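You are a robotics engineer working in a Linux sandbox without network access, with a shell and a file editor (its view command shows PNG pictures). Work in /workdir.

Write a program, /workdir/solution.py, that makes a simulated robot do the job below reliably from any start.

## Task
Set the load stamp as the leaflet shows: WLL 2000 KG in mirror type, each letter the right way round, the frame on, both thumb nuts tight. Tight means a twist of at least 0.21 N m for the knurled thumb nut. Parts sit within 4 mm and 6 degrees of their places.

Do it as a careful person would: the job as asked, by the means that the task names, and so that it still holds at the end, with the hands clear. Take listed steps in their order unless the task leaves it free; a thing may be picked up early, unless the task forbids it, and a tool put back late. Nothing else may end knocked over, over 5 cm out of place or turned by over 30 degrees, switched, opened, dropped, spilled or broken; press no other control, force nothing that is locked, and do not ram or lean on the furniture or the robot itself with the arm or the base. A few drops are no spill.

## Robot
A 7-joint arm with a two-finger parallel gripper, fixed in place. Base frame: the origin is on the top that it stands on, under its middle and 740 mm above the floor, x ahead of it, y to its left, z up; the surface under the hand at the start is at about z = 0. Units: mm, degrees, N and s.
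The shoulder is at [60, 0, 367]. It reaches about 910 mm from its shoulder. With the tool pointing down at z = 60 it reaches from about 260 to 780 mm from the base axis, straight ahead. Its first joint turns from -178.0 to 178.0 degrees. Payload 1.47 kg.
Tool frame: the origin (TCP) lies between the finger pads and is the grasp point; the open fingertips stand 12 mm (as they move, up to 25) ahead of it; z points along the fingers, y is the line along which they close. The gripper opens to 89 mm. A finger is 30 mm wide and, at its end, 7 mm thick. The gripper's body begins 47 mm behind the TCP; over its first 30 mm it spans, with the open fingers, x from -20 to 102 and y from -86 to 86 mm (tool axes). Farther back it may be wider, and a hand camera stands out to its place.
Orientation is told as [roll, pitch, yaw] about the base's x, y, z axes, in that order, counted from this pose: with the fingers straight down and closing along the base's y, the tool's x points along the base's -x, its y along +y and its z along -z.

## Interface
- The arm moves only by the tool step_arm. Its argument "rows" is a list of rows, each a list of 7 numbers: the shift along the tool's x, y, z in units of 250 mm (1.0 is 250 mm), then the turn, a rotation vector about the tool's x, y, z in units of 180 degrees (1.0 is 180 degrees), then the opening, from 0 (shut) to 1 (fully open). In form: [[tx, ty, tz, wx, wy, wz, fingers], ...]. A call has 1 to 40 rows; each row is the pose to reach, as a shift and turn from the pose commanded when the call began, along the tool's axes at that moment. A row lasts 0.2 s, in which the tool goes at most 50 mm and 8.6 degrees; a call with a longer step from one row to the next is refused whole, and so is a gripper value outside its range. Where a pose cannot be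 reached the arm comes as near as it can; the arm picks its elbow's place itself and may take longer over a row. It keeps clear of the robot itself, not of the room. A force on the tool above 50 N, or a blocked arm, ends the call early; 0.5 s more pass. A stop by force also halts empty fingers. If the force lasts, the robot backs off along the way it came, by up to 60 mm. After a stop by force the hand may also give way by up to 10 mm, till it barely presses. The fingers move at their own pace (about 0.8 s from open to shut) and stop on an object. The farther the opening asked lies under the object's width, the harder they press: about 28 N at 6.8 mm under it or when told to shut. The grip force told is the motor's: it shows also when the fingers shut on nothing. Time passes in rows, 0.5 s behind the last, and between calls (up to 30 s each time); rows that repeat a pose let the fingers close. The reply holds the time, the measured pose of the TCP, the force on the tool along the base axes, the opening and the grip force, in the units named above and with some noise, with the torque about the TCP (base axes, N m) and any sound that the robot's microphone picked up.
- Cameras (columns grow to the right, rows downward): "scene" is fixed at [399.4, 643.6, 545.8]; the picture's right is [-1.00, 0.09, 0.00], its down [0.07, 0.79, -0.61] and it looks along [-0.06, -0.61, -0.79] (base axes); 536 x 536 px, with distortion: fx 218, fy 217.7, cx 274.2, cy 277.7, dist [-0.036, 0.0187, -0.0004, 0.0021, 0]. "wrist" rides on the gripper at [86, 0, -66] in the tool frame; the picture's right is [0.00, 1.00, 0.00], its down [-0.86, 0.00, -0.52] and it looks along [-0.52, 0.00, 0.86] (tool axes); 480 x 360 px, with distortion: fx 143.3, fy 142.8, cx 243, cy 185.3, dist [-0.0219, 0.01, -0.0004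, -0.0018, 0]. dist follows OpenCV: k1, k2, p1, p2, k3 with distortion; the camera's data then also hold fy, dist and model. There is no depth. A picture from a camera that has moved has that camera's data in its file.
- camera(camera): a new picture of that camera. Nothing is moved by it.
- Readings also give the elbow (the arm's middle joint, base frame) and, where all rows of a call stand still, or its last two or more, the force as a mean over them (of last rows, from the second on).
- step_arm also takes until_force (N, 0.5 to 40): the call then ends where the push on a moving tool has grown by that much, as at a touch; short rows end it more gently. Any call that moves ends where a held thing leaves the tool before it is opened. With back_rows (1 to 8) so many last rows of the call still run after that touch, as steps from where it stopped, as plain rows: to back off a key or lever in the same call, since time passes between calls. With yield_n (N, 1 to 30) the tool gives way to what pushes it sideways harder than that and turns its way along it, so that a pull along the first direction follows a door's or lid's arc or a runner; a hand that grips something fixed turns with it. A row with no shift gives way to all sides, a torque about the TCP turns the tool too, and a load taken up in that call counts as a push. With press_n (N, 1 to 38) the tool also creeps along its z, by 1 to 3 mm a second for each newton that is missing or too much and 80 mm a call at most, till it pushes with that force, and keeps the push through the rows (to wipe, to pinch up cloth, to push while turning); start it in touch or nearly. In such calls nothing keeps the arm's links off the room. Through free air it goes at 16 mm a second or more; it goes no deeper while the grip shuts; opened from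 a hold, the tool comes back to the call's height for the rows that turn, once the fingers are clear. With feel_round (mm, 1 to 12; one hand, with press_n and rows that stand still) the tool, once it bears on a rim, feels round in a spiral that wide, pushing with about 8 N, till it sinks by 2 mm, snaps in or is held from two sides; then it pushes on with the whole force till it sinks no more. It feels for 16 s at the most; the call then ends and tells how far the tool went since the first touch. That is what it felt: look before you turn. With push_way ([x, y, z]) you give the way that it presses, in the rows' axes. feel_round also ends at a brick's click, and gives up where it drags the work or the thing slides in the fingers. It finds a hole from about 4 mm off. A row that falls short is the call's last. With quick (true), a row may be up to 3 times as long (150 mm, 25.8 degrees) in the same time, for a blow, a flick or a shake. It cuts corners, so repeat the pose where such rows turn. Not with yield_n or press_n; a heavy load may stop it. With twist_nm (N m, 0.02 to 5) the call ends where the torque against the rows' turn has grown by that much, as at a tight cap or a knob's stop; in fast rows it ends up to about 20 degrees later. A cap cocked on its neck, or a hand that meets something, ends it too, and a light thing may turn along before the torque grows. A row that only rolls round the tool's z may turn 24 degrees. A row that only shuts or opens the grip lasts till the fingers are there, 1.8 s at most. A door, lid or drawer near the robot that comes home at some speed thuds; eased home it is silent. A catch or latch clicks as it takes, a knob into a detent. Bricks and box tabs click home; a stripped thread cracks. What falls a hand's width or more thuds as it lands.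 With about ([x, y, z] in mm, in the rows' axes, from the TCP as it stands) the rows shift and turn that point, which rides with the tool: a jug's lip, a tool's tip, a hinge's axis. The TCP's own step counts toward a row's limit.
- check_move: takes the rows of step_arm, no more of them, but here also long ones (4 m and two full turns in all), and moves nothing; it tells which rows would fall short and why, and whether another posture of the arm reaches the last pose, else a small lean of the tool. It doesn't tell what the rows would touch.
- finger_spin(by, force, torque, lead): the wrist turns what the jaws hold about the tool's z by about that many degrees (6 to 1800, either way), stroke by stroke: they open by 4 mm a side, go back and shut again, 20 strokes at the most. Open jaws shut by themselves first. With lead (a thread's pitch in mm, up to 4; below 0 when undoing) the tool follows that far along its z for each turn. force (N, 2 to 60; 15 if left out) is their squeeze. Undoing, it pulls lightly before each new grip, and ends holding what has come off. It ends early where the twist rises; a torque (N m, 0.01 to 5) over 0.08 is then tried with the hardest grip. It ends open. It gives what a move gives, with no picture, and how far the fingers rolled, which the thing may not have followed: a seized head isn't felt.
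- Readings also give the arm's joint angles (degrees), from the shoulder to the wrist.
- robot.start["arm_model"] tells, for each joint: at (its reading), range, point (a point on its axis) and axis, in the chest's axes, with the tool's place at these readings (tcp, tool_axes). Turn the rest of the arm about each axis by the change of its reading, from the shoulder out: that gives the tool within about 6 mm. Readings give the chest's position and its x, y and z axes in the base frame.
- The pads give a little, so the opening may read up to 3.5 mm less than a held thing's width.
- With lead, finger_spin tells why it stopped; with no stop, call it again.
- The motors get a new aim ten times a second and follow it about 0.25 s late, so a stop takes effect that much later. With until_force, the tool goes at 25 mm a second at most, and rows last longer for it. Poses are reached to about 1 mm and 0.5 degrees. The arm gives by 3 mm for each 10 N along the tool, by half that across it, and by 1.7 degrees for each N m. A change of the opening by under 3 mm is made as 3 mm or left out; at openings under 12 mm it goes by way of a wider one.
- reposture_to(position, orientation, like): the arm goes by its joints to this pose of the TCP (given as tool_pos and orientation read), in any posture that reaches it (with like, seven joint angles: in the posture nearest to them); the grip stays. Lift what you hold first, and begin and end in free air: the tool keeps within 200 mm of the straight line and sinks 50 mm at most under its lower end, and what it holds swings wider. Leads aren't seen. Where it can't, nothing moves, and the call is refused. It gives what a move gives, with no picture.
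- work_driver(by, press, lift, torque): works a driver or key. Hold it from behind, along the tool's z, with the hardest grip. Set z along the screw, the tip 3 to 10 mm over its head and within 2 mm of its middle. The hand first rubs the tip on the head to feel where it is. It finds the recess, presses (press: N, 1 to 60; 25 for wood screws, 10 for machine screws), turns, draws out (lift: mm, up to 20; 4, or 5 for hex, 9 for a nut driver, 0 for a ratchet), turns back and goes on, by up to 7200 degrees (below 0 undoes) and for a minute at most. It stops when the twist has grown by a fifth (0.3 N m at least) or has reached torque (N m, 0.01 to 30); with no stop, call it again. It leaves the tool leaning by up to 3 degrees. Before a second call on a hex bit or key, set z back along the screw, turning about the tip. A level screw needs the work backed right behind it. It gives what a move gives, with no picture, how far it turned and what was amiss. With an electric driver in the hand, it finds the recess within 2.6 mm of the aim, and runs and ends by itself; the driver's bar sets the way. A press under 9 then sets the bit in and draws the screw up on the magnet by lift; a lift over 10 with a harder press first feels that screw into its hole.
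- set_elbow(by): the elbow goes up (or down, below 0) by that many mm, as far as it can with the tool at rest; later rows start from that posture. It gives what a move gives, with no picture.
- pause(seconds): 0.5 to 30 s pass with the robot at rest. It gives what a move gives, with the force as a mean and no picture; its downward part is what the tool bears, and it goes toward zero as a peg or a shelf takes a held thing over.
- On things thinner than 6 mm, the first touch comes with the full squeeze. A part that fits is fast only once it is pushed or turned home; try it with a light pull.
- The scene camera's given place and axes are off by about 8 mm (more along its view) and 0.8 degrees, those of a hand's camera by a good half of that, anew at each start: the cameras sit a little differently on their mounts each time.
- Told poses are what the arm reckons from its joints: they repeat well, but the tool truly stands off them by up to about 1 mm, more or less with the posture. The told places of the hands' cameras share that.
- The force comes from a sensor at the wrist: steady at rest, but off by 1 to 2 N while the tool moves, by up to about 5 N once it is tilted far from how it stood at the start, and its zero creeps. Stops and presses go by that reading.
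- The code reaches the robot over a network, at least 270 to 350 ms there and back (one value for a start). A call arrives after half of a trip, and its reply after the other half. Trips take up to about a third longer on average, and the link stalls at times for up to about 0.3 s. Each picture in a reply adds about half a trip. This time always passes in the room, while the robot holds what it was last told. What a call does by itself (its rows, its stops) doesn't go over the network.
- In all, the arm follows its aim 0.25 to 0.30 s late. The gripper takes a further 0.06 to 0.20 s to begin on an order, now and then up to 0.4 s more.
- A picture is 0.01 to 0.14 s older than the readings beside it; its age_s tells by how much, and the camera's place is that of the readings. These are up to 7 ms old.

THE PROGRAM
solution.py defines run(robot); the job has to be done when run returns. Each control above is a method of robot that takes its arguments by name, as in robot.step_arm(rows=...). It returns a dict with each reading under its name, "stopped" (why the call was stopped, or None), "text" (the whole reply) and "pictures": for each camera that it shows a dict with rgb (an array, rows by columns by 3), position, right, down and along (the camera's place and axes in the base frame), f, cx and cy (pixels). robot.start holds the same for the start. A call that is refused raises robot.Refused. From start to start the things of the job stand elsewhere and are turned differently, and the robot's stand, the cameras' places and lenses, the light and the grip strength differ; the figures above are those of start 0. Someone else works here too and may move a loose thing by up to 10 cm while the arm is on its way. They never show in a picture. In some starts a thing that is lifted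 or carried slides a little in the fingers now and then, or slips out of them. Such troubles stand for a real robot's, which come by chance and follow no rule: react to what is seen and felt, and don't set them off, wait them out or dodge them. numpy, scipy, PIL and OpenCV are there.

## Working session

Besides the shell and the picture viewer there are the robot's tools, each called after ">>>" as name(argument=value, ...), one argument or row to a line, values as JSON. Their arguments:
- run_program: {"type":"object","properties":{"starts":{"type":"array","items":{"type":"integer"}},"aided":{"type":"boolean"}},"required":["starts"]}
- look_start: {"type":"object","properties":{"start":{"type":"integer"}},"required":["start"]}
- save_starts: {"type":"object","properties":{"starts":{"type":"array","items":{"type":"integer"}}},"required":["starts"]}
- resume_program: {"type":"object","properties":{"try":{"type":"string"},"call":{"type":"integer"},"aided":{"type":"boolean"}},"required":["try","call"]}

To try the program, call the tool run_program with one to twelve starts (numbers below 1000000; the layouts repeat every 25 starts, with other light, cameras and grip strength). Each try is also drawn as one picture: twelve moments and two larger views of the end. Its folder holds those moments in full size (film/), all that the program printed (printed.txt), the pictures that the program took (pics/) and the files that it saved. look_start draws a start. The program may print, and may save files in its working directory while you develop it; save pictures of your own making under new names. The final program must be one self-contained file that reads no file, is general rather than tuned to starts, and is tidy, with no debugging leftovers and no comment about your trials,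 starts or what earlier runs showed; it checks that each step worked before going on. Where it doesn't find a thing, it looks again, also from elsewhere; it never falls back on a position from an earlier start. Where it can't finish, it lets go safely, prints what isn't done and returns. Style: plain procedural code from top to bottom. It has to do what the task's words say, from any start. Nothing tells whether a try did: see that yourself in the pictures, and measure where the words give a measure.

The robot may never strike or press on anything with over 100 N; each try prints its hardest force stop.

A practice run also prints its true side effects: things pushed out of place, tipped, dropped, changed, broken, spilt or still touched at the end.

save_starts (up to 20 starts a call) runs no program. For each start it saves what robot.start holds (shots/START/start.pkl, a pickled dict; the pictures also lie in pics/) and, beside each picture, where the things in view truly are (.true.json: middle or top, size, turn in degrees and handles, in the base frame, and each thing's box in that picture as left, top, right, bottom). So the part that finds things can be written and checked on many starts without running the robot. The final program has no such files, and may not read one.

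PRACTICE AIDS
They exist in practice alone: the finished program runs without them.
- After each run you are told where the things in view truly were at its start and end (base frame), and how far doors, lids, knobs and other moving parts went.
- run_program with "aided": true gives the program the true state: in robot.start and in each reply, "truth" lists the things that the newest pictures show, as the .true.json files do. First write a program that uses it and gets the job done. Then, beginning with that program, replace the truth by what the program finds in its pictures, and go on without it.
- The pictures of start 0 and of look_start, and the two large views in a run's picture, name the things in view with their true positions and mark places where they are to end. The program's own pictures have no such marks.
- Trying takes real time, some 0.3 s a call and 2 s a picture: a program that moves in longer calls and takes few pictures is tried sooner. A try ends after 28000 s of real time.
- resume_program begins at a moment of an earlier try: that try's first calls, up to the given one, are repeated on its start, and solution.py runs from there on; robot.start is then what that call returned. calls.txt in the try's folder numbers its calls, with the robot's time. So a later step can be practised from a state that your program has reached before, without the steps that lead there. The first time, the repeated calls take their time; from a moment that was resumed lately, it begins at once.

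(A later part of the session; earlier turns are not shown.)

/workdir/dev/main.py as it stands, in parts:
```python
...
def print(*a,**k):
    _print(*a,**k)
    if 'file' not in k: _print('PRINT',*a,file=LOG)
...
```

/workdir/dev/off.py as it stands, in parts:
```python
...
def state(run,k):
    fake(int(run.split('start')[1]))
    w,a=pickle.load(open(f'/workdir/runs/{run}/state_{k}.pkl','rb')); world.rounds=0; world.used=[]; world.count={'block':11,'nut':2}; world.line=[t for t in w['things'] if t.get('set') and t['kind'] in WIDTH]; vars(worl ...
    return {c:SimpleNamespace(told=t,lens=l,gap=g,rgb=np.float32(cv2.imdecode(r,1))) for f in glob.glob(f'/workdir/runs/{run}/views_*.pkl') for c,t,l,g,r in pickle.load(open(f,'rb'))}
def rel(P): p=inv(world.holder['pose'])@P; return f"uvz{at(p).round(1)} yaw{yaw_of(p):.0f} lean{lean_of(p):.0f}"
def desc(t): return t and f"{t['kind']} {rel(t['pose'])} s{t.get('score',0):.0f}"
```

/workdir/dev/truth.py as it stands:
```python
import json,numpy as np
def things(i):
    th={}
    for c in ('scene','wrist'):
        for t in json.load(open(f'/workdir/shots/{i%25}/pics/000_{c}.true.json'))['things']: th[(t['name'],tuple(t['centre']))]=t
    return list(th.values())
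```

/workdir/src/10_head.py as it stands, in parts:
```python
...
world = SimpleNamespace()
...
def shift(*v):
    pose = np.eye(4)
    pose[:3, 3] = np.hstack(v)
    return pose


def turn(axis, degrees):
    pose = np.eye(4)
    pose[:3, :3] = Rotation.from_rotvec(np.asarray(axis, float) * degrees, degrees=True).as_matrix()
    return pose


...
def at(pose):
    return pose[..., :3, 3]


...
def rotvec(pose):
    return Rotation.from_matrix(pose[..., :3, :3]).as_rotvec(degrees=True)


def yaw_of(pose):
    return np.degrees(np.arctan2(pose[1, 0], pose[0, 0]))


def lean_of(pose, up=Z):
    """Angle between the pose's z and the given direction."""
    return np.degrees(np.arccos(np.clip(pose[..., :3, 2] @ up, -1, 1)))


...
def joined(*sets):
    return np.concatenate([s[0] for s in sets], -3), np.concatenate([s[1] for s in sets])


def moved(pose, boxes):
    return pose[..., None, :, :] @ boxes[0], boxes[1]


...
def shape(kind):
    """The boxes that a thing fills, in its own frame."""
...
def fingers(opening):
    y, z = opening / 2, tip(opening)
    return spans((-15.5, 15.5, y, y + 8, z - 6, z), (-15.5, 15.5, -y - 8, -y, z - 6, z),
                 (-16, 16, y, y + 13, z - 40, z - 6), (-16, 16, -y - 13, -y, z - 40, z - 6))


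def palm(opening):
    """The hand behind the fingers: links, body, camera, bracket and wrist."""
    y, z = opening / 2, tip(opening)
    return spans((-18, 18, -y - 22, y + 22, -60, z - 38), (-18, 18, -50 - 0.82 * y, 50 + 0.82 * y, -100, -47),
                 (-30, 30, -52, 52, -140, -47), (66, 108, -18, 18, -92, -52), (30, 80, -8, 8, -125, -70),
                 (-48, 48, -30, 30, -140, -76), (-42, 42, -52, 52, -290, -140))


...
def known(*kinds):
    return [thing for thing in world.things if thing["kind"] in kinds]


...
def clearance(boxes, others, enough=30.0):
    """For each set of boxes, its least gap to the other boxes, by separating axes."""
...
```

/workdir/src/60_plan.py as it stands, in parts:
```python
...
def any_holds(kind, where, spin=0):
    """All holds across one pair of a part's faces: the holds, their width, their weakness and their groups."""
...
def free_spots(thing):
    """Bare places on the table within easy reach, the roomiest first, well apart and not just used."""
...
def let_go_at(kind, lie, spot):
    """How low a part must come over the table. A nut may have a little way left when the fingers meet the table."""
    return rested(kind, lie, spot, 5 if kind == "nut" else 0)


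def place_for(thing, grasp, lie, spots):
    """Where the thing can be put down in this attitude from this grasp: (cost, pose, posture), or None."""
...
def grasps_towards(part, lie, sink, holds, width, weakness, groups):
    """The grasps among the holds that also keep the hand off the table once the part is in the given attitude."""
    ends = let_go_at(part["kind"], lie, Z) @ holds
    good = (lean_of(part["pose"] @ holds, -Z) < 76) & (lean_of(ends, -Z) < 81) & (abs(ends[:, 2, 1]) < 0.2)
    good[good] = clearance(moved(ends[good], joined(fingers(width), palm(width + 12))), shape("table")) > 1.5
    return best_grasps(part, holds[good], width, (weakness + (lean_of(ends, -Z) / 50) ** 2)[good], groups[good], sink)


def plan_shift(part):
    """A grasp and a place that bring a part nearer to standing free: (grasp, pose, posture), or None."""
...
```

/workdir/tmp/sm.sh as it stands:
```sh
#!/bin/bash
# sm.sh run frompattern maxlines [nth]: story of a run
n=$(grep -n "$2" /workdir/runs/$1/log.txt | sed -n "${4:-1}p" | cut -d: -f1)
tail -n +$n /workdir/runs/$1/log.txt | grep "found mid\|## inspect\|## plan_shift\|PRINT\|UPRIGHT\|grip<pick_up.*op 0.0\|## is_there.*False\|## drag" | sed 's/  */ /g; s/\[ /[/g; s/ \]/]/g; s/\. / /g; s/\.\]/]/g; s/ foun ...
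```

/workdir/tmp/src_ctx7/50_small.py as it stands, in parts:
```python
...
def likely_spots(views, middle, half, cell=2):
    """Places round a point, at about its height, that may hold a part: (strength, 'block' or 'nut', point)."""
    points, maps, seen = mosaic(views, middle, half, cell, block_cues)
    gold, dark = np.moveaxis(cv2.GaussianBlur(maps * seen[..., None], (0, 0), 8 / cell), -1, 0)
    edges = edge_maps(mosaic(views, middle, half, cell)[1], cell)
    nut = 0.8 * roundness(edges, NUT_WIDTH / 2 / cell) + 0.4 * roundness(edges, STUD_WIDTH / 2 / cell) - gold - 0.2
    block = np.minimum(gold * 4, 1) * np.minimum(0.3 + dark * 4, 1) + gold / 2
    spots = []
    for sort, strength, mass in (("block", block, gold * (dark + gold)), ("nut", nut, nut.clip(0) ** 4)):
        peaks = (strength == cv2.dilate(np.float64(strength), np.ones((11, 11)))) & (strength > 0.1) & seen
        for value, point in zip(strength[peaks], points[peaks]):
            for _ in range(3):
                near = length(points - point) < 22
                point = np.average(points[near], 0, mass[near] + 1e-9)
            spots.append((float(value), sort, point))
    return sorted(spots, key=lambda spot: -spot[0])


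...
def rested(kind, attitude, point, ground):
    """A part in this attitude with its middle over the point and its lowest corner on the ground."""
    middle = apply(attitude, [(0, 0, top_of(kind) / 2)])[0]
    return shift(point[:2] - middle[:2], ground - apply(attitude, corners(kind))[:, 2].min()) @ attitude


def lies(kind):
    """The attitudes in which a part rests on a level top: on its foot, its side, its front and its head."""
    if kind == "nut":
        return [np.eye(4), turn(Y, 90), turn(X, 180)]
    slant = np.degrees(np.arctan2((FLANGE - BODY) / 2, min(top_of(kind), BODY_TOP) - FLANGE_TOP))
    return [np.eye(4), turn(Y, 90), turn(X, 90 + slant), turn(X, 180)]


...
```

>>> run_program(
  starts=[405,407,413,414,418,419,400,401,402,403,404,406],
  aided=true,
)

```text
start 405: the program ran to its end; ended at 3458 s after 1493 calls; force stops 0; side effects: none; picture: runs/031_start405/film.png
truly, at the start (base frame, mm): letter w block middle [276.0, -208.0, 24.0], turned 84.0 degrees; letter l block middle [483.0, -71.0, 15.0], turned 179.0 degrees; letter l block middle [226.0, -81.0, 24.0], turned 84.0 degrees; blank block middle [589.0, 228.0, 20.0], turned 24.0 degrees; figure two block middle [710.0, 92.0, 15.0], turned 166.0 degrees; zero block middle [153.0, -233.0, 24.0], turned -11.0 degrees; zero block middle [491.0, 426.0, 13.0], turned -160.0 degrees; zero block middle [187.0, -102.0, 24.0], turned -138.0 degrees; kilogram block middle [267.0, -134.0, 24.0], turned 37.0 degrees; clamp frame middle [272.0, 163.0, 24.0], turned -109.0 degrees; knurled thumb nut middle [603.0, 61.0, 7.0], turned -137.0 degrees; knurled thumb nut middle [361.0, -57.0, 7.0], turned -114.0 degrees; leaflet middle [584.0, -156.0, 133.0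], turned -134.0 degrees; type holder middle [398.0, 7.0, 22.0], turned -134.0 degrees; figure four block middle [536.0, 212.0, 24.0], turned -146.0 degrees; frame rest middle [272.0, 163.0, 11.0], turned -109.0 degrees
truly, at the end (base frame, mm): letter w block middle [310.0, -14.0, 30.0], turned -134.0 degrees; letter l block middle [325.0, 1.0, 30.0], turned -134.0 degrees; letter l block middle [336.0, 13.0, 30.0], turned -134.0 degrees; blank block middle [346.0, 23.0, 26.0], turned -134.0 degrees; figure two block middle [356.0, 33.0, 30.0], turned -134.0 degrees; zero block middle [369.0, 46.0, 30.0], turned -134.0 degrees; zero block middle [395.0, 74.0, 30.0], turned -134.0 degrees; zero block middle [382.0, 60.0, 30.0], turned -134.0 degrees; kilogram block middle [413.0, 92.0, 30.0], turned -134.0 degrees; clamp frame middle [364.0, 40.0, 25.0], turned -134.0 degrees; knurled thumb nut middle [273.0, -51.0, 34.0], turned -37.0 degrees; knurled thumb nut middle [453.0, 133.0, 35.0], turned 155.0 degrees; type holder middle [398.0, 7.0, 22.0], turned -134.0 degrees; type board middle [218.0, -191.0, 11.0], turned -135.0 degrees; letter t block middle [229.0, -258.0, 24.0], turned -141.0 degrees; frame rest middle [272.0, 163.0, 11.0], turned -109.0 degrees
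Trouble in putting the frame on: the frame does not sit square in the fingers.
Trouble in tightening the first nut: the nut does not come tight.
Trouble in tightening the first nut: the nut does not come tight.
Trouble in tightening the second nut: no nut is to be found.
Trouble in tightening the second nut: no nut is to be found.
DONE

start 407: the program ran to its end; ended at 1114 s after 523 calls; force stops 0; side effects: none; picture: runs/031_start407/film.png
truly, at the start (base frame, mm): letter w block middle [290.0, 153.0, 24.0], turned -1.0 degrees; letter l block middle [724.0, -454.0, 24.0], turned 94.0 degrees; letter l block middle [342.0, -213.0, 15.0], turned -125.0 degrees; blank block middle [630.0, -157.0, 11.0], turned -94.0 degrees; figure two block middle [468.0, -377.0, 15.0], turned 176.0 degrees; zero block middle [327.0, 211.0, 19.0], turned -137.0 degrees; zero block middle [762.0, -413.0, 24.0], turned -96.0 degrees; zero block middle [152.0, -77.0, 15.0], turned 154.0 degrees; kilogram block middle [490.0, -17.0, 15.0], turned 35.0 degrees; clamp frame middle [692.0, -100.0, 24.0], turned 128.0 degrees; knurled thumb nut middle [460.0, -225.0, 7.0], turned 138.0 degrees; knurled thumb nut middle [340.0, -87.0, 7.0], turned 140.0 degrees; type board middle [304.0, 100.0, 11.0], turned 104.0 degrees; letter t block middle [241.0, 126.0, 24.0], turned 98.0 degrees; type holder middle [447.0, -171.0, 22.0], turned 128.0 degrees; frame rest middle [692.0, -100.0, 11.0], turned 128.0 degrees
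truly, at the end (base frame, mm): letter w block middle [439.0, -81.0, 30.0], turned 128.0 degrees; letter l block middle [462.0, -110.0, 30.0], turned 128.0 degrees; letter l block middle [452.0, -97.0, 30.0], turned 128.0 degrees; figure two block middle [479.0, -133.0, 30.0], turned 128.0 degrees; zero block middle [418.0, 22.0, 13.0], turned 165.0 degrees; zero block middle [74.0, -126.0, 15.0], turned 145.0 degrees; kilogram block middle [490.0, -17.0, 15.0], turned 35.0 degrees; clamp frame middle [692.0, -100.0, 24.0], turned 128.0 degrees; knurled thumb nut middle [340.0, -87.0, 7.0], turned 140.0 degrees; type board middle [304.0, 100.0, 11.0], turned 104.0 degrees; type holder middle [447.0, -171.0, 22.0], turned 128.0 degrees; letter t block middle [241.0, 126.0, 24.0], turned 98.0 degrees; leaflet middle [261.0, -329.0, 133.0], turned 128.0 degrees; frame rest middle [692.0, -100.0, 11.0], turned 128.0 degrees
Trouble in setting block 4 (blank): the blank has slipped in the fingers.
Trouble in setting block 6 (0): the 0 has slipped in the fingers.
Trouble in setting block 6 (0): the fingers did not close on the 0.
Trouble in setting block 6 (0): the 0 has slipped in the fingers.
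Trouble in setting block 6 (0): the fingers cannot get at the 0.
Trouble in setting block 6 (0): the fingers cannot get at the 0.
Trouble in setting block 6 (0): the fingers cannot get at the 0.
Trouble in setting block 6 (0): the fingers cannot get at the 0.
GAVE UP

start 413: the program ran to its end; ended at 1852 s after 749 calls; force stops 0; side effects: none; picture: runs/031_start413/film.png
truly, at the start (base frame, mm): letter w block middle [251.0, 16.0, 24.0], turned -115.0 degrees; letter l block middle [224.0, 706.0, 24.0], turned -89.0 degrees; letter l block middle [382.0, 8.0, 19.0], turned 174.0 degrees; blank block middle [129.0, 544.0, 11.0], turned 105.0 degrees; figure two block middle [343.0, 773.0, 15.0], turned 177.0 degrees; zero block middle [362.0, 169.0, 24.0], turned -175.0 degrees; zero block middle [66.0, 497.0, 15.0], turned 38.0 degrees; zero block middle [232.0, 115.0, 24.0], turned -26.0 degrees; kilogram block middle [353.0, -68.0, 15.0], turned 93.0 degrees; clamp frame middle [70.0, 316.0, 24.0], turned -89.0 degrees; knurled thumb nut middle [432.0, 431.0, 7.0], turned -168.0 degrees; knurled thumb nut middle [422.0, 290.0, 7.0], turned -116.0 degrees; type holder middle [320.0, 368.0, 22.0], turned -91.0 degrees; figure four block middle [391.0, 583.0, 24.0], turned -87.0 degrees; type board middle [339.0, 626.0, 11.0], turned -93.0 degrees; frame rest middle [70.0, 316.0, 11.0], turned -89.0 degrees
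truly, at the end (base frame, mm): letter w block middle [269.0, 293.0, 30.0], turned -91.0 degrees; letter l block middle [269.0, 314.0, 30.0], turned -91.0 degrees; letter l block middle [270.0, 330.0, 30.0], turned -91.0 degrees; blank block middle [270.0, 344.0, 26.0], turned -91.0 degrees; figure two block middle [270.0, 359.0, 30.0], turned -91.0 degrees; zero block middle [271.0, 377.0, 30.0], turned -91.0 degrees; zero block middle [271.0, 396.0, 30.0], turned -91.0 degrees; zero block middle [272.0, 415.0, 30.0], turned -91.0 degrees; kilogram block middle [272.0, 441.0, 30.0], turned -92.0 degrees; clamp frame middle [271.0, 370.0, 25.0], turned -92.0 degrees; knurled thumb nut middle [268.0, 240.0, 34.0], turned 41.0 degrees; knurled thumb nut middle [274.0, 498.0, 35.0], turned -44.0 degrees; type holder middle [320.0, 368.0, 22.0], turned -91.0 degrees; type board middle [316.0, 104.0, 11.0], turned -86.0 degrees; letter t block middle [373.0, 68.0, 24.0], turned -92.0 degrees; frame rest middle [70.0, 316.0, 11.0], turned -89.0 degrees
Trouble in setting block 9 (KG): the KG has slipped in the fingers.
DONE

start 414: the program ran to its end; ended at 1581 s after 644 calls; force stops 0; side effects: none; picture: runs/031_start414/film.png
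truly, at the start (base frame, mm): letter w block middle [716.0, -185.0, 24.0], turned -160.0 degrees; letter l block middle [275.0, -103.0, 15.0], turned 58.0 degrees; letter l block middle [609.0, -327.0, 24.0], turned -138.0 degrees; blank block middle [499.0, 51.0, 11.0], turned 105.0 degrees; figure two block middle [372.0, -195.0, 15.0], turned -56.0 degrees; zero block middle [597.0, -39.0, 15.0], turned 2.0 degrees; zero block middle [383.0, 224.0, 15.0], turned 82.0 degrees; zero block middle [814.0, -335.0, 15.0], turned 87.0 degrees; kilogram block middle [612.0, -218.0, 24.0], turned 140.0 degrees; clamp frame middle [262.0, -219.0, 24.0], turned -42.0 degrees; knurled thumb nut middle [471.0, -6.0, 7.0], turned -25.0 degrees; knurled thumb nut middle [558.0, 0.0, 7.0], turned -80.0 degrees; frame rest middle [262.0, -219.0, 11.0], turned -42.0 degrees; type holder middle [465.0, -80.0, 22.0], turned -42.0 degrees; type board middle [673.0, -259.0, 11.0], turned -40.0 degrees
truly, at the end (base frame, mm): letter w block middle [489.0, -168.0, 30.0], turned -42.0 degrees; letter l block middle [461.0, -143.0, 30.0], turned -42.0 degrees; letter l block middle [473.0, -154.0, 30.0], turned -42.0 degrees; blank block middle [451.0, -134.0, 26.0], turned 138.0 degrees; figure two block middle [440.0, -124.0, 30.0], turned -42.0 degrees; zero block middle [426.0, -112.0, 30.0], turned 138.0 degrees; zero block middle [412.0, -99.0, 30.0], turned -42.0 degrees; zero block middle [398.0, -86.0, 30.0], turned -42.0 degrees; kilogram block middle [379.0, -69.0, 30.0], turned -42.0 degrees; clamp frame middle [432.0, -117.0, 25.0], turned -42.0 degrees; knurled thumb nut middle [528.0, -203.0, 34.0], turned -170.0 degrees; knurled thumb nut middle [336.0, -31.0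, 35.0], turned -77.0 degrees; type holder middle [465.0, -80.0, 22.0], turned -42.0 degrees; type board middle [673.0, -259.0, 11.0], turned -40.0 degrees; letter t block middle [739.0, -242.0, 24.0], turned -46.0 degrees; frame rest middle [262.0, -219.0, 11.0], turned -42.0 degrees
Trouble in setting block 3 (L): the L has slipped in the fingers.
Trouble in setting block 3 (L): a move ended early (stopped in row 3: the held thing left the tool; the commanded pose is now the measured one).
Trouble in setting block 7 (0): the 0 has slipped in the fingers.
DONE

start 418: the program ran to its end; ended at 1687 s after 702 calls; force stops 0; side effects: none; picture: runs/031_start418/film.png
truly, at the start (base frame, mm): letter w block middle [518.0, 145.0, 15.0], turned 105.0 degrees; letter l block middle [523.0, 318.0, 15.0], turned -18.0 degrees; letter l block middle [436.0, 32.0, 24.0], turned 142.0 degrees; blank block middle [452.0, 612.0, 20.0], turned 14.0 degrees; figure two block middle [386.0, 681.0, 24.0], turned -160.0 degrees; zero block middle [272.0, -33.0, 24.0], turned -125.0 degrees; zero block middle [293.0, 668.0, 24.0], turned -16.0 degrees; zero block middle [335.0, -80.0, 10.0], turned 96.0 degrees; kilogram block middle [424.0, -124.0, 15.0], turned -12.0 degrees; clamp frame middle [202.0, 341.0, 24.0], turned -103.0 degrees; knurled thumb nut middle [298.0, 432.0, 7.0], turned -152.0 degrees; knurled thumb nut middle [427.0, 216.0, 7.0], turned -132.0 degrees; letter t block middle [393.0, -15.0, 24.0], turned -105.0 degrees; leaflet middle [661.0, 224.0, 133.0], turned -94.0 degrees; type board middle [345.0, 33.0, 11.0], turned -100.0 degrees; type holder middle [405.0, 295.0, 22.0], turned -95.0 degrees
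truly, at the end (base frame, mm): letter w block middle [350.0, 224.0, 30.0], turned -95.0 degrees; letter l block middle [352.0, 245.0, 30.0], turned -95.0 degrees; letter l block middle [353.0, 260.0, 30.0], turned -95.0 degrees; blank block middle [354.0, 274.0, 26.0], turned -95.0 degrees; figure two block middle [355.0, 289.0, 30.0], turned -95.0 degrees; zero block middle [358.0, 326.0, 30.0], turned -95.0 degrees; zero block middle [357.0, 307.0, 30.0], turned 85.0 degrees; zero block middle [360.0, 345.0, 30.0], turned 85.0 degrees; kilogram block middle [362.0, 371.0, 30.0], turned -95.0 degrees; clamp frame middle [356.0, 299.0, 25.0], turned -95.0 degrees; knurled thumb nut middle [345.0, 171.0, 34.0], turned 14.0 degrees; knurled thumb nut middle [367.0, 428.0, 35.0], turned -33.0 degrees; type holder middle [405.0, 295.0, 22.0], turned -95.0 degrees; type board middle [345.0, 33.0, 11.0], turned -100.0 degrees; letter t block middle [393.0, -15.0, 24.0], turned -105.0 degrees; frame rest middle [202.0, 341.0, 11.0], turned -103.0 degrees
DONE

start 419: the program ran to its end; ended at 5068 s after 1789 calls; force stops 0; side effects: none; picture: runs/031_start419/film.png
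truly, at the start (base frame, mm): letter w block middle [367.0, 87.0, 24.0], turned 98.0 degrees; letter l block middle [340.0, 767.0, 15.0], turned -41.0 degrees; letter l block middle [230.0, 7.0, 24.0], turned 34.0 degrees; blank block middle [491.0, 428.0, 11.0], turned -123.0 degrees; figure two block middle [466.0, 330.0, 15.0], turned 166.0 degrees; zero block middle [439.0, -21.0, 15.0], turned 73.0 degrees; zero block middle [188.0, 600.0, 15.0], turned -66.0 degrees; zero block middle [202.0, -41.0, 15.0], turned -37.0 degrees; kilogram block middle [308.0, 130.0, 24.0], turned -72.0 degrees; clamp frame middle [119.0, 373.0, 24.0], turned -113.0 degrees; knurled thumb nut middle [387.0, 419.0, 7.0], turned -114.0 degrees; knurled thumb nut middle [463.0, 198.0, 7.0], turned -85.0 degrees; type holder middle [360.0, 336.0, 22.0], turned -95.0 degrees; frame rest middle [119.0, 373.0, 11.0], turned -113.0 degrees; figure four block middle [436.0, 561.0, 24.0], turned -88.0 degrees; type board middle [384.0, 605.0, 11.0], turned -95.0 degrees
truly, at the end (base frame, mm): letter w block middle [306.0, 264.0, 30.0], turned -95.0 degrees; letter l block middle [307.0, 285.0, 30.0], turned -95.0 degrees; letter l block middle [309.0, 301.0, 30.0], turned -95.0 degrees; blank block middle [310.0, 315.0, 26.0], turned -95.0 degrees; figure two block middle [310.0, 330.0, 30.0], turned -95.0 degrees; zero block middle [314.0, 367.0, 30.0], turned 85.0 degrees; zero block middle [312.0, 348.0, 30.0], turned -95.0 degrees; zero block middle [315.0, 386.0, 30.0], turned -95.0 degrees; kilogram block middle [318.0, 411.0, 30.0], turned -95.0 degrees; clamp frame middle [312.0, 340.0, 25.0], turned -95.0 degrees; knurled thumb nut middle [301.0, 212.0, 34.0], turned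 124.0 degrees; knurled thumb nut middle [322.0, 469.0, 35.0], turned -29.0 degrees; type board middle [275.0, 86.0, 11.0], turned -92.0 degrees; type holder middle [360.0, 336.0, 22.0], turned -95.0 degrees; letter t block middle [328.0, 44.0, 24.0], turned -98.0 degrees; frame rest middle [120.0, 373.0, 11.0], turned -113.0 degrees
Trouble in setting block 4 (blank): no blank is to be found.
Trouble in setting block 4 (blank): no blank is to be found.
DONE

start 400: the program ran to its end; ended at 1931 s after 751 calls; force stops 0; side effects: none; picture: runs/031_start400/film.png
truly, at the start (base frame, mm): letter w block middle [308.0, -47.0, 24.0], turned -43.0 degrees; letter l block middle [246.0, 255.0, 15.0], turned 84.0 degrees; letter l block middle [491.0, 278.0, 15.0], turned 84.0 degrees; blank block middle [237.0, 501.0, 20.0], turned -133.0 degrees; figure two block middle [53.0, 245.0, 15.0], turned 55.0 degrees; zero block middle [451.0, -19.0, 15.0], turned -161.0 degrees; zero block middle [259.0, 337.0, 15.0], turned 101.0 degrees; zero block middle [285.0, -102.0, 24.0], turned -51.0 degrees; kilogram block middle [259.0, 45.0, 24.0], turned 95.0 degrees; clamp frame middle [175.0, 276.0, 24.0], turned -88.0 degrees; knurled thumb nut middle [432.0, 393.0, 7.0], turned -65.0 degrees; knurled thumb nut middle [492.0, 180.0, 7.0], turned 51.0 degrees; type board middle [290.0, 537.0, 11.0], turned -84.0 degrees; figure four block middle [349.0, 502.0, 24.0], turned -78.0 degrees; frame rest middle [175.0, 276.0, 11.0], turned -88.0 degrees; type holder middle [373.0, 269.0, 22.0], turned -90.0 degrees
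truly, at the end (base frame, mm): letter w block middle [323.0, 193.0, 30.0], turned -90.0 degrees; letter l block middle [323.0, 230.0, 30.0], turned -90.0 degrees; letter l block middle [323.0, 214.0, 30.0], turned -90.0 degrees; blank block middle [323.0, 244.0, 26.0], turned -90.0 degrees; figure two block middle [323.0, 259.0, 30.0], turned -90.0 degrees; zero block middle [323.0, 315.0, 30.0], turned 90.0 degrees; zero block middle [323.0, 277.0, 30.0], turned -90.0 degrees; zero block middle [323.0, 296.0, 30.0], turned 90.0 degrees; kilogram block middle [323.0, 341.0, 30.0], turned -90.0 degrees; clamp frame middle [324.0, 269.0, 25.0], turned -90.0 degrees; knurled thumb nut middle [323.0, 140.0, 34.0], turned 147.0 degrees; knurled thumb nut middle [324.0, 398.0, 35.0], turned 89.0 degrees; type holder middle [372.0, 269.0, 22.0], turned -90.0 degrees; type board middle [312.0, -24.0, 11.0], turned -93.0 degrees; frame rest middle [175.0, 276.0, 11.0], turned -88.0 degrees; letter t block middle [365.0, -67.0, 24.0], turned -99.0 degrees
Trouble in setting block 1 (W): the W has slipped in the fingers.
Trouble in setting block 7 (0): the 0 has slipped in the fingers.
DONE

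start 401: the program ran to its end; ended at 1482 s after 569 calls; force stops 0; side effects: none; picture: runs/031_start401/film.png
truly, at the start (base frame, mm): letter w block middle [420.0, 47.0, 24.0], turned 47.0 degrees; letter l block middle [432.0, 319.0, 15.0], turned -7.0 degrees; letter l block middle [454.0, 175.0, 15.0], turned -118.0 degrees; blank block middle [204.0, 692.0, 11.0], turned 97.0 degrees; figure two block middle [189.0, 268.0, 15.0], turned 57.0 degrees; zero block middle [436.0, -77.0, 15.0], turned 96.0 degrees; zero block middle [171.0, 407.0, 15.0], turned -43.0 degrees; zero block middle [183.0, -20.0, 15.0], turned 110.0 degrees; kilogram block middle [346.0, 99.0, 24.0], turned 43.0 degrees; clamp frame middle [98.0, 340.0, 24.0], turned -80.0 degrees; knurled thumb nut middle [452.0, 263.0, 7.0], turned 98.0 degrees; knurled thumb nut middle [384.0, 174.0, 7.0], turned -75.0 degrees; type holder middle [330.0, 288.0, 22.0], turned -86.0 degrees; leaflet middle [589.0, 248.0, 133.0], turned -85.0 degrees; figure four block middle [368.0, 521.0, 24.0], turned -79.0 degrees; frame rest middle [98.0, 340.0, 11.0], turned -80.0 degrees
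truly, at the end (base frame, mm): letter w block middle [287.0, 208.0, 30.0], turned -86.0 degrees; letter l block middle [284.0, 245.0, 30.0], turned -86.0 degrees; letter l block middle [285.0, 229.0, 30.0], turned -86.0 degrees; blank block middle [283.0, 259.0, 26.0], turned 94.0 degrees; figure two block middle [282.0, 274.0, 30.0], turned -86.0 degrees; zero block middle [279.0, 311.0, 30.0], turned -86.0 degrees; zero block middle [280.0, 292.0, 30.0], turned 94.0 degrees; zero block middle [277.0, 330.0, 30.0], turned -86.0 degrees; kilogram block middle [276.0, 355.0, 30.0], turned -86.0 degrees; clamp frame middle [281.0, 285.0, 25.0], turned -86.0 degrees; knurled thumb nut middle [271.0, 413.0, 35.0], turned 119.0 degrees; knurled thumb nut middle [290.0, 155.0, 34.0], turned 156.0 degrees; type holder middle [330.0, 288.0, 22.0], turned -86.0 degrees; type board middle [351.0, 19.0, 11.0], turned -86.0 degrees; letter t block middle [409.0, -17.0, 24.0], turned -92.0 degrees; frame rest middle [98.0, 340.0, 11.0], turned -80.0 degrees
DONE

start 402: the program ran to its end; ended at 1560 s after 616 calls; force stops 0; side effects: none; picture: runs/031_start402/film.png
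truly, at the start (base frame, mm): letter w block middle [466.0, -84.0, 15.0], turned 168.0 degrees; letter l block middle [629.0, 390.0, 19.0], turned -42.0 degrees; letter l block middle [368.0, 161.0, 15.0], turned -162.0 degrees; blank block middle [459.0, 354.0, 11.0], turned 67.0 degrees; figure two block middle [542.0, 359.0, 20.0], turned -108.0 degrees; zero block middle [118.0, -214.0, 15.0], turned 61.0 degrees; zero block middle [677.0, 354.0, 15.0], turned 49.0 degrees; zero block middle [312.0, -172.0, 24.0], turned 112.0 degrees; kilogram block middle [429.0, -131.0, 15.0], turned 45.0 degrees; clamp frame middle [294.0, 192.0, 24.0], turned -134.0 degrees; knurled thumb nut middle [453.0, 240.0, 7.0], turned 141.0 degrees; knurled thumb nut middle [374.0, -60.0, 7.0], turned -162.0 degrees; frame rest middle [294.0, 192.0, 11.0], turned -134.0 degrees; type holder middle [444.0, 56.0, 22.0], turned -133.0 degrees; type board middle [627.0, 254.0, 11.0], turned -133.0 degrees; figure four block middle [641.0, 188.0, 24.0], turned -126.0 degrees
truly, at the end (base frame, mm): letter w block middle [356.0, 34.0, 30.0], turned -133.0 degrees; letter l block middle [381.0, 61.0, 30.0], turned -133.0 degrees; letter l block middle [370.0, 49.0, 30.0], turned -133.0 degrees; blank block middle [391.0, 71.0, 26.0], turned -133.0 degrees; figure two block middle [400.0, 82.0, 30.0], turned -133.0 degrees; zero block middle [425.0, 110.0, 30.0], turned 47.0 degrees; zero block middle [413.0, 95.0, 30.0], turned 47.0 degrees; zero block middle [439.0, 123.0, 30.0], turned -133.0 degrees; kilogram block middle [456.0, 142.0, 30.0], turned -133.0 degrees; clamp frame middle [408.0, 90.0, 25.0], turned -133.0 degrees; knurled thumb nut middle [320.0, -5.0, 34.0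], turned -64.0 degrees; knurled thumb nut middle [495.0, 185.0, 35.0], turned -70.0 degrees; type holder middle [443.0, 57.0, 22.0], turned -133.0 degrees; type board middle [266.0, -165.0, 11.0], turned -134.0 degrees; frame rest middle [294.0, 192.0, 11.0], turned -134.0 degrees; letter t block middle [277.0, -232.0, 24.0], turned -140.0 degrees
DONE

start 403: the program ran to its end; ended at 1952 s after 1042 calls; force stops 0; side effects: none; picture: runs/031_start403/film.png
truly, at the start (base frame, mm): letter w block middle [362.0, 276.0, 15.0], turned -77.0 degrees; letter l block middle [425.0, 715.0, 15.0], turned 37.0 degrees; letter l block middle [363.0, 349.0, 15.0], turned 104.0 degrees; blank block middle [73.0, 665.0, 11.0], turned -64.0 degrees; figure two block middle [35.0, 623.0, 15.0], turned -62.0 degrees; zero block middle [219.0, -70.0, 15.0], turned 107.0 degrees; zero block middle [172.0, 751.0, 15.0], turned 100.0 degrees; zero block middle [352.0, 177.0, 24.0], turned -73.0 degrees; kilogram block middle [128.0, 437.0, 15.0], turned -172.0 degrees; clamp frame middle [-6.0, 401.0, 24.0], turned -72.0 degrees; knurled thumb nut middle [297.0, 416.0, 7.0], turned -67.0 degrees; knurled thumb nut middle [273.0, 304.0, 7.0], turned -90.0 degrees; leaflet middle [503.0, 344.0, 133.0], turned -92.0 degrees; type holder middle [248.0, 353.0, 22.0], turned -92.0 degrees; figure four block middle [313.0, 581.0, 24.0], turned -85.0 degrees; type board middle [259.0, 623.0, 11.0], turned -92.0 degrees
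truly, at the end (base frame, mm): letter w block middle [197.0, 279.0, 30.0], turned -92.0 degrees; letter l block middle [198.0, 316.0, 30.0], turned -92.0 degrees; letter l block middle [198.0, 300.0, 30.0], turned -92.0 degrees; blank block middle [333.0, 300.0, 11.0], turned 28.0 degrees; figure two block middle [35.0, 623.0, 15.0], turned -62.0 degrees; zero block middle [145.0, -42.0, 15.0], turned 105.0 degrees; zero block middle [172.0, 751.0, 15.0], turned 100.0 degrees; zero block middle [352.0, 177.0, 24.0], turned -73.0 degrees; kilogram block middle [128.0, 437.0, 15.0], turned -172.0 degrees; clamp frame middle [-6.0, 401.0, 24.0], turned -72.0 degrees; knurled thumb nut middle [297.0, 416.0, 7.0], turned -67.0 degrees; knurled thumb nut middle [273.0, 304.0, 7.0], turned -90.0 degrees; leaflet middle [503.0, 344.0, 133.0], turned -92.0 degrees; type holder middle [248.0, 353.0, 22.0], turned -92.0 degrees; type board middle [258.0, 95.0, 11.0], turned -91.0 degrees; letter t block middle [313.0, 54.0, 24.0], turned -97.0 degrees
Trouble in setting block 3 (L): the L has slipped in the fingers.
Trouble in setting block 4 (blank): the blank has slipped in the fingers.
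Trouble in setting block 4 (blank): the blank has slipped in the fingers.
Trouble in setting block 4 (blank): a move ended early (stopped in row 1: the held thing left the tool; the commanded pose is now the measured one).
Trouble in setting block 4 (blank): no clear way leads to a pose.
Trouble in setting block 4 (blank): the blank has slipped in the fingers.
Trouble in setting block 4 (blank): the fingers cannot get at the blank.
Trouble in setting block 4 (blank): the blank has slipped in the fingers.
GAVE UP

start 404: the program ran to its end; ended at 2614 s after 987 calls; force stops 0; side effects: none; picture: runs/031_start404/film.png
truly, at the start (base frame, mm): letter w block middle [439.0, 195.0, 24.0], turned 145.0 degrees; letter l block middle [468.0, 684.0, 8.0], turned -179.0 degrees; letter l block middle [554.0, 120.0, 15.0], turned 176.0 degrees; blank block middle [102.0, 603.0, 11.0], turned 72.0 degrees; figure two block middle [212.0, 480.0, 15.0], turned -83.0 degrees; zero block middle [457.0, 318.0, 15.0], turned 15.0 degrees; zero block middle [402.0, 663.0, 24.0], turned 23.0 degrees; zero block middle [459.0, 261.0, 15.0], turned 103.0 degrees; kilogram block middle [212.0, 416.0, 15.0], turned 137.0 degrees; clamp frame middle [117.0, 361.0, 24.0], turned -73.0 degrees; knurled thumb nut middle [437.0, 521.0, 7.0], turned -3.0 degrees; knurled thumb nut middle [369.0, 286.0, 7.0], turned -94.0 degrees; frame rest middle [117.0, 361.0, 11.0], turned -73.0 degrees; type holder middle [337.0, 384.0, 22.0], turned -84.0 degrees
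truly, at the end (base frame, mm): letter w block middle [297.0, 303.0, 30.0], turned -84.0 degrees; letter l block middle [293.0, 340.0, 30.0], turned -84.0 degrees; letter l block middle [294.0, 324.0, 30.0], turned -84.0 degrees; blank block middle [291.0, 354.0, 26.0], turned -84.0 degrees; figure two block middle [289.0, 368.0, 30.0], turned -84.0 degrees; zero block middle [283.0, 424.0, 30.0], turned -84.0 degrees; zero block middle [285.0, 405.0, 30.0], turned -84.0 degrees; zero block middle [287.0, 386.0, 30.0], turned -84.0 degrees; kilogram block middle [280.0, 450.0, 30.0], turned -84.0 degrees; clamp frame middle [289.0, 379.0, 25.0], turned -84.0 degrees; knurled thumb nut middle [274.0, 507.0, 35.0], turned 64.0 degrees; knurled thumb nut middle [302.0, 250.0, 34.0], turned 124.0 degrees; type holder middle [337.0, 384.0, 22.0], turned -84.0 degrees; type board middle [362.0, 120.0, 11.0], turned -85.0 degrees; letter t block middle [420.0, 85.0, 24.0], turned -91.0 degrees; frame rest middle [117.0, 361.0, 11.0], turned -73.0 degrees
DONE

start 406: the program ran to its end; ended at 1712 s after 721 calls; force stops 0; side effects: none; picture: runs/031_start406/film.png
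truly, at the start (base frame, mm): letter w block middle [418.0, -68.0, 15.0], turned -99.0 degrees; letter l block middle [229.0, 491.0, 15.0], turned -3.0 degrees; letter l block middle [309.0, 41.0, 24.0], turned 59.0 degrees; blank block middle [464.0, 513.0, 6.0], turned 98.0 degrees; figure two block middle [315.0, 751.0, 15.0], turned 160.0 degrees; zero block middle [375.0, 185.0, 10.0], turned 104.0 degrees; zero block middle [465.0, 622.0, 24.0], turned 9.0 degrees; zero block middle [246.0, 382.0, 15.0], turned 135.0 degrees; kilogram block middle [337.0, 96.0, 24.0], turned -105.0 degrees; clamp frame middle [123.0, 333.0, 24.0], turned -107.0 degrees; knurled thumb nut middle [463.0, 394.0, 7.0], turned -103.0 degrees; knurled thumb nut middle [495.0, 283.0, 7.0], turned -169.0 degrees; letter t block middle [420.0, 30.0, 24.0], turned -99.0 degrees; type board middle [367.0, 73.0, 11.0], turned -93.0 degrees; leaflet middle [640.0, 352.0, 133.0], turned -93.0 degrees; type holder middle [382.0, 343.0, 22.0], turned -93.0 degrees
truly, at the end (base frame, mm): letter w block middle [329.0, 270.0, 30.0], turned -93.0 degrees; letter l block middle [330.0, 291.0, 30.0], turned -93.0 degrees; letter l block middle [331.0, 307.0, 30.0], turned -93.0 degrees; blank block middle [331.0, 321.0, 26.0], turned 87.0 degrees; figure two block middle [332.0, 335.0, 30.0], turned -93.0 degrees; zero block middle [335.0, 392.0, 30.0], turned -93.0 degrees; zero block middle [334.0, 373.0, 30.0], turned -93.0 degrees; zero block middle [333.0, 354.0, 30.0], turned 87.0 degrees; kilogram block middle [337.0, 417.0, 30.0], turned -93.0 degrees; clamp frame middle [333.0, 345.0, 25.0], turned -93.0 degrees; knurled thumb nut middle [325.0, 217.0, 34.0], turned 82.0 degrees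; knurled thumb nut middle [340.0, 475.0, 35.0], turned -90.0 degrees; type holder middle [381.0, 343.0, 22.0], turned -93.0 degrees; type board middle [367.0, 73.0, 11.0], turned -93.0 degrees; letter t block middle [420.0, 30.0, 24.0], turned -99.0 degrees; frame rest middle [123.0, 333.0, 11.0], turned -107.0 degrees
Trouble in putting the frame on: the frame has slipped in the fingers.
DONE
```

```bash
cd /workdir && tmp/sm.sh 031_start407 "STEP 6" 30; echo; tmp/sm.sh 031_start403 "STEP 3" 70
```

```text
   shift w19 cost2 tilt40 to [-137 115 0] yaw-98 lean0 tilt40
 TRUE 0 [-135 115 15] yaw 82 tilt 0 [0, 31]
 inspect block [-137 115 15] -> 0 [-136 116 0] yaw-98 lean0 s201
!! the 0 has slipped in the fingers.
 TRUE 0 [-131 143 10] yaw -97 tilt 90 [0, 19]
 inspect block [-132 136 14] -> 0 [-133 130 9] yaw82 lean90 s160
   shift w35 cost4 tilt40 to [-68 137 0] yaw172 lean0 tilt40
449 t930 move<grip<pick_up 3  [248 200 32] rpy [-0 -39 71] F [-0 0 0] T [-0 0 -07] op 0 | 
!! the fingers did not close on the 0.
 TRUE 0 [265 315 15] yaw 17 tilt 0 [0, 31]
 inspect block [265 320 14] -> 0 [266 315 0] yaw17 lean0 s87
   shift w22 cost1 tilt24 to [-68 137 0] yaw-8 lean0 tilt10
!! the 0 has slipped in the fingers.
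 TRUE 0 [170 -47 13] yaw 37 tilt 101 [-4, 31]
 inspect block [166 -40 14] -> 0 [161 -36 16] yaw36 lean101 s176
   shift None
!! the fingers cannot get at the 0.
   shift None
!! the fingers cannot get at the 0.
   shift None
!! the fingers cannot get at the 0.
   shift None
!! the fingers cannot get at the 0.
PRINT GAVE UP

   shift w22 cost2 tilt40 to [-178 -146 0] yaw-178 lean0 tilt40
!! the L has slipped in the fingers.
 TRUE L [-386 233 8] yaw -49 tilt 90 [0, 16]
 inspect block [-381 227 14] -> L [-377 222 8] yaw-78 lean90 s186
   shift w30 cost4 tilt40 to [75 143 8] yaw153 lean90 tilt40
 TRUE L [91 144 8] yaw -178 tilt 90 [0, 16]
 inspect block [91 144 8] -> L [75 144 8] yaw4 lean90 s128
   shift w22 cost4 tilt50 to [-78 -142 0] yaw2 lean0 tilt40
 TRUE L [-77 -142 15] yaw 2 tilt 0 [0, 31]
 inspect block [-79 -142 15] -> L [-79 -142 0] yaw2 lean0 s177
!! the blank has slipped in the fingers.
 TRUE blank [-135 -45 14] yaw 68 tilt 106 [-4, 31]
 inspect block [-140 -42 14] -> blank [-144 -41 16] yaw66 lean105 s107
   shift w30 cost2 tilt5 to [-189 -146 16] yaw92 lean105 tilt5
 TRUE blank [-177 -147 14] yaw 47 tilt 106 [-4, 31]
 inspect block [-179 -146 13] -> blank [-185 -139 16] yaw44 lean105 s122
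   shift w12 cost0 tilt5 to [-10 -100 16] yaw92 lean105 tilt5
 TRUE blank [-0 -99 14] yaw 92 tilt 106 [-4, 31]
 inspect block [-0 -100 13] -> blank [-10 -99 16] yaw90 lean105 s120
   shift w12 cost0 tilt5 to [-151 -85 16] yaw92 lean105 tilt5
 TRUE blank [-140 -84 14] yaw 92 tilt 106 [-4, 31]
 inspect block [-141 -85 13] -> blank [-150 -85 16] yaw94 lean105 s114
   shift w12 cost0 tilt5 to [-109 -143 16] yaw92 lean105 tilt5
 TRUE blank [-99 -143 14] yaw 92 tilt 106 [-4, 31]
 inspect block [-99 -143 13] -> blank [-111 -143 16] yaw95 lean105 s115
   shift w12 cost0 tilt5 to [-136 80 16] yaw62 lean105 tilt5
 TRUE blank [-126 76 14] yaw 62 tilt 106 [-4, 31]
 inspect block [-127 76 13] -> blank [-135 81 16] yaw62 lean105 s114
   shift w12 cost0 tilt5 to [81 148 16] yaw62 lean105 tilt5
 TRUE blank [92 143 14] yaw 62 tilt 106 [-4, 31]
 inspect block [91 144 13] -> blank [81 148 16] yaw61 lean105 s100
   shift w12 cost0 tilt5 to [-189 -146 16] yaw92 lean105 tilt5
!! the blank has slipped in the fingers.
!! a move ended early (stopped in row 1: the held thing left the tool; the commanded pose is now the measured one).
 TRUE blank [77 110 6] yaw -16 tilt 90 [0, 12]
 inspect block [72 111 14] -> blank [66 113 6] yaw-17 lean90 s138
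   shift w22 cost9 tilt50 to [-0 -99 0] yaw2 lean0 tilt40
!! no clear way leads to a pose.
 TRUE blank [-68 157 6] yaw -28 tilt 90 [0, 12]
 inspect block [-70 158 6] -> blank [-79 162 6] yaw-28 lean90 s114
   shift w22 cost5 tilt50 to [-78 -142 0] yaw-148 lean0 tilt40
 TRUE blank [-77 -142 11] yaw 32 tilt 0 [0, 22]
 inspect block [-79 -142 11] -> blank [-78 -142 0] yaw-147 lean0 s95
!! the blank has slipped in the fingers.
 TRUE blank [-76 -153 14] yaw 53 tilt 106 [-4, 31]
 inspect block [-80 -150 14] -> blank [-84 -147 16] yaw51 lean105 s120
   shift w12 cost0 tilt5 to [-189 -146 16] yaw92 lean105 tilt5
 TRUE blank [-178 -146 14] yaw 92 tilt 106 [-4, 31]
 inspect block [-179 -146 13] -> blank [-188 -146 16] yaw93 lean105 s116
   shift w12 cost0 tilt5 to [81 148 16] yaw62 lean105 tilt5
 TRUE blank [91 144 14] yaw 62 tilt 106 [-4, 31]
 inspect block [91 144 13] -> blank [81 150 16] yaw58 lean105 s98
   shift w12 cost0 tilt5 to [-10 -100 16] yaw92 lean105 tilt5
 TRUE blank [-0 -99 14] yaw 92 tilt 106 [-4, 31]
 inspect block [-0 -100 13] -> blank [-11 -99 16] yaw93 lean105 s111
   shift w12 cost0 tilt5 to [-109 -143 16] yaw92 lean105 tilt5
 TRUE blank [-98 -143 14] yaw 92 tilt 106 [-4, 31]
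 inspect block [-99 -143 13] -> blank [-109 -143 16] yaw92 lean105 s110
   shift w12 cost0 tilt5 to [-189 -146 16] yaw92 lean105 tilt5
 TRUE blank [-180 -146 14] yaw 92 tilt 106 [-4, 31]
 inspect block [-179 -146 13] -> blank [-191 -146 16] yaw90 lean105 s106
   shift w12 cost0 tilt5 to [-136 80 16] yaw62 lean105 tilt5
 TRUE blank [-125 75 14] yaw 62 tilt 106 [-4, 31]
 inspect block [-127 76 13] -> blank [-135 81 16] yaw61 lean105 s116
   shift w12 cost0 tilt5 to [81 148 16] yaw62 lean105 tilt5
 TRUE blank [92 143 14] yaw 62 tilt 106 [-4, 31]
 inspect block [91 144 13] -> blank [83 149 16] yaw60 lean105 s101
   shift w12 cost0 tilt5 to [-109 -143 16] yaw92 lean105 tilt5
 TRUE blank [-98 -143 14] yaw 92 tilt 106 [-4, 31]
 inspect block [-99 -143 13] -> blank [-109 -143 16] yaw90 lean105 s109
```

```bash
cd /workdir && grep -n "PRINT" -A1 runs/031_start403/log.txt | grep -v "^--" | cut -c1-120; grep -n "def lies" -A22 src/50_small.py; cat > tmp/t.py <<'E'
exec(open('/workdir/dev/off.py').read())
state('031_start403',4); world.attempt=0
b=known('blank')[0]; H=world.holder['pose']
for k,l in enumerate(lies('blank')): print(k,rotvec(l))
for yaw in range(0,360,60):
    b['pose']=rested('blank',turn(Z,yaw_of(H)+yaw)@lies('blank')[3],at(H@shift(-100,-143,0)))
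    s=plan_shift(b); print(desc(b), s and (round(s[0]['cost'],1),round(s[0]['width']),round(lean_of(b['pose']@s[0]['hold'],-Z)),rel(s[1])))
E
python3 tmp/t.py
```

```text
346:PRINT Trouble in setting block 3 (L): the L has slipped in the fingers.
347-CHECKPOINT T249 call 249
501:PRINT Trouble in setting block 4 (blank): the blank has slipped in the fingers.
502-CHECKPOINT T356 call 356
747:PRINT Trouble in setting block 4 (blank): the blank has slipped in the fingers.
748-CHECKPOINT T539 call 539
751:PRINT Trouble in setting block 4 (blank): a move ended early (stopped in row 1: the held thing left the tool; the co
752-CHECKPOINT T541 call 541
791:PRINT Trouble in setting block 4 (blank): no clear way leads to a pose.
792-CHECKPOINT T572 call 572
884:PRINT Trouble in setting block 4 (blank): the blank has slipped in the fingers.
885-CHECKPOINT T645 call 645
1190:PRINT Trouble in setting block 4 (blank): the fingers cannot get at the blank.
1191-CHECKPOINT T874 call 874
1416:PRINT Trouble in setting block 4 (blank): the blank has slipped in the fingers.
1417-CHECKPOINT T1040 call 1040
1418:PRINT GAVE UP
1419-1041 t1950 let_go<insist<run pause {'seconds': 0.5} uvz [ 92.6 142.7  91.9] rpy [  0.   -5.1 -30.8] F [ 0.2 -0.4 -0
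134:def lies(kind):
135-    """The attitudes in which a part rests on a level top: on its foot, its side, its front and its head."""
136-    if kind == "nut":
137-        return [np.eye(4), turn(Y, 90), turn(X, 180)]
138-    slant = np.degrees(np.arctan2((FLANGE - BODY) / 2, min(top_of(kind), BODY_TOP) - FLANGE_TOP))
139-    return [np.eye(4), turn(Y, 90), turn(X, 90 + slant), turn(X, 180)]
140-
141-
142-def attitudes(kind, point, leans):
143-    """The ways in which a part can rest near the point, either level or leaning on a step: (attitude, ground)."""
144-    near, wide = ({ground_at(point + far * way) for way in (0, X, -X, Y, -Y)} for far in (14, 32))
145-    if not leans:
146-        return list(itertools.product(lies(kind), near))
147-    tilts = [turn(turn(Z, way)[:3, 0], 22) for way in range(0, 360, 45)] + [turn(X, 45), turn(Y, 45)]
148-    return [(tilt @ lie, ground) for tilt in tilts for lie in lies(kind) for ground in near if ground < max(wide)]
149-
150-
151-def best_first(parts):
152-    return sorted(parts, key=lambda part: -part["score"])
153-
154-
155-def guesses(kinds, point, leans, clues):
156-    """Rough poses of parts near the point, the likeliest first."""
0 [0. 0. 0.]
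1 [ 0. 90.  0.]
2 [104.93   0.     0.  ]
3 [180.   0.   0.]Traceback (most recent call last):
  File "/workdir/tmp/t.py", line 6, in <module>
    b['pose']=rested('blank',turn(Z,yaw_of(H)+yaw)@lies('blank')[3],at(H@shift(-100,-143,0)))
              ~~~~~~^^^^^^^^^^^^^^^^^^^^^^^^^^^^^^^^^^^^^^^^^^^^^^^^^^^^^^^^^^^^^^^^^^^^^^^^^
TypeError: rested() missing 1 required positional argument: 'ground'
```

```bash
cd /workdir && cat > tmp/t.py <<'E'
exec(open('/workdir/dev/off.py').read())
state('031_start403',4); world.attempt=0
b=known('blank')[0]; H=world.holder['pose']
for yaw in range(0,360,60):
    b['pose']=rested('blank',turn(Z,yaw_of(H)+yaw)@lies('blank')[2],at(H@shift(-100,-143,0)),0)
    holds,width,weak,groups=any_holds('blank','sides')
    ends=let_go_at('blank',np.eye(4),Z)@holds
    a,c=lean_of(b['pose']@holds,-Z),lean_of(ends,-Z)
    g=(a<76)&(c<81); n1=g.sum()
    g[g]=clearance(moved(ends[g],joined(fingers(width),palm(width+12))),shape('table'))>1.5
    G=grasps_towards(b,np.eye(4),0,holds,width,weak,groups)
    print(desc(b),n1,g.sum(),sorted(set(zip(a[g].round(),c[g].round()))),[(round(x['cost'],1),bool(place_for(b,x,np.eye(4),free_spots(b)))) for x in G])
E
python3 tmp/t.py | sed 's/np.float64//g'
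```

```text
blank uvz[-100.  -132.4   16.3] yaw-0 lean105 s88 646 137 [((35.0), (70.0)), ((45.0), (60.0)), ((55.0), (50.0)), ((65.0), (40.0)), ((75.0), (30.0))] []
blank uvz[-109.2 -137.7   16.3] yaw60 lean105 s88 646 137 [((35.0), (70.0)), ((45.0), (60.0)), ((55.0), (50.0)), ((65.0), (40.0)), ((75.0), (30.0))] []
blank uvz[-109.2 -148.3   16.3] yaw120 lean105 s88 646 137 [((35.0), (70.0)), ((45.0), (60.0)), ((55.0), (50.0)), ((65.0), (40.0)), ((75.0), (30.0))] [((4.6), False)]
blank uvz[-100.  -153.6   16.3] yaw180 lean105 s88 646 137 [((35.0), (70.0)), ((45.0), (60.0)), ((55.0), (50.0)), ((65.0), (40.0)), ((75.0), (30.0))] []
blank uvz[ -90.8 -148.3   16.3] yaw-120 lean105 s88 646 137 [((35.0), (70.0)), ((45.0), (60.0)), ((55.0), (50.0)), ((65.0), (40.0)), ((75.0), (30.0))] [((3.9), False)]
blank uvz[ -90.8 -137.7   16.3] yaw-60 lean105 s88 646 137 [((35.0), (70.0)), ((45.0), (60.0)), ((55.0), (50.0)), ((65.0), (40.0)), ((75.0), (30.0))] [((3.9), False)]
```

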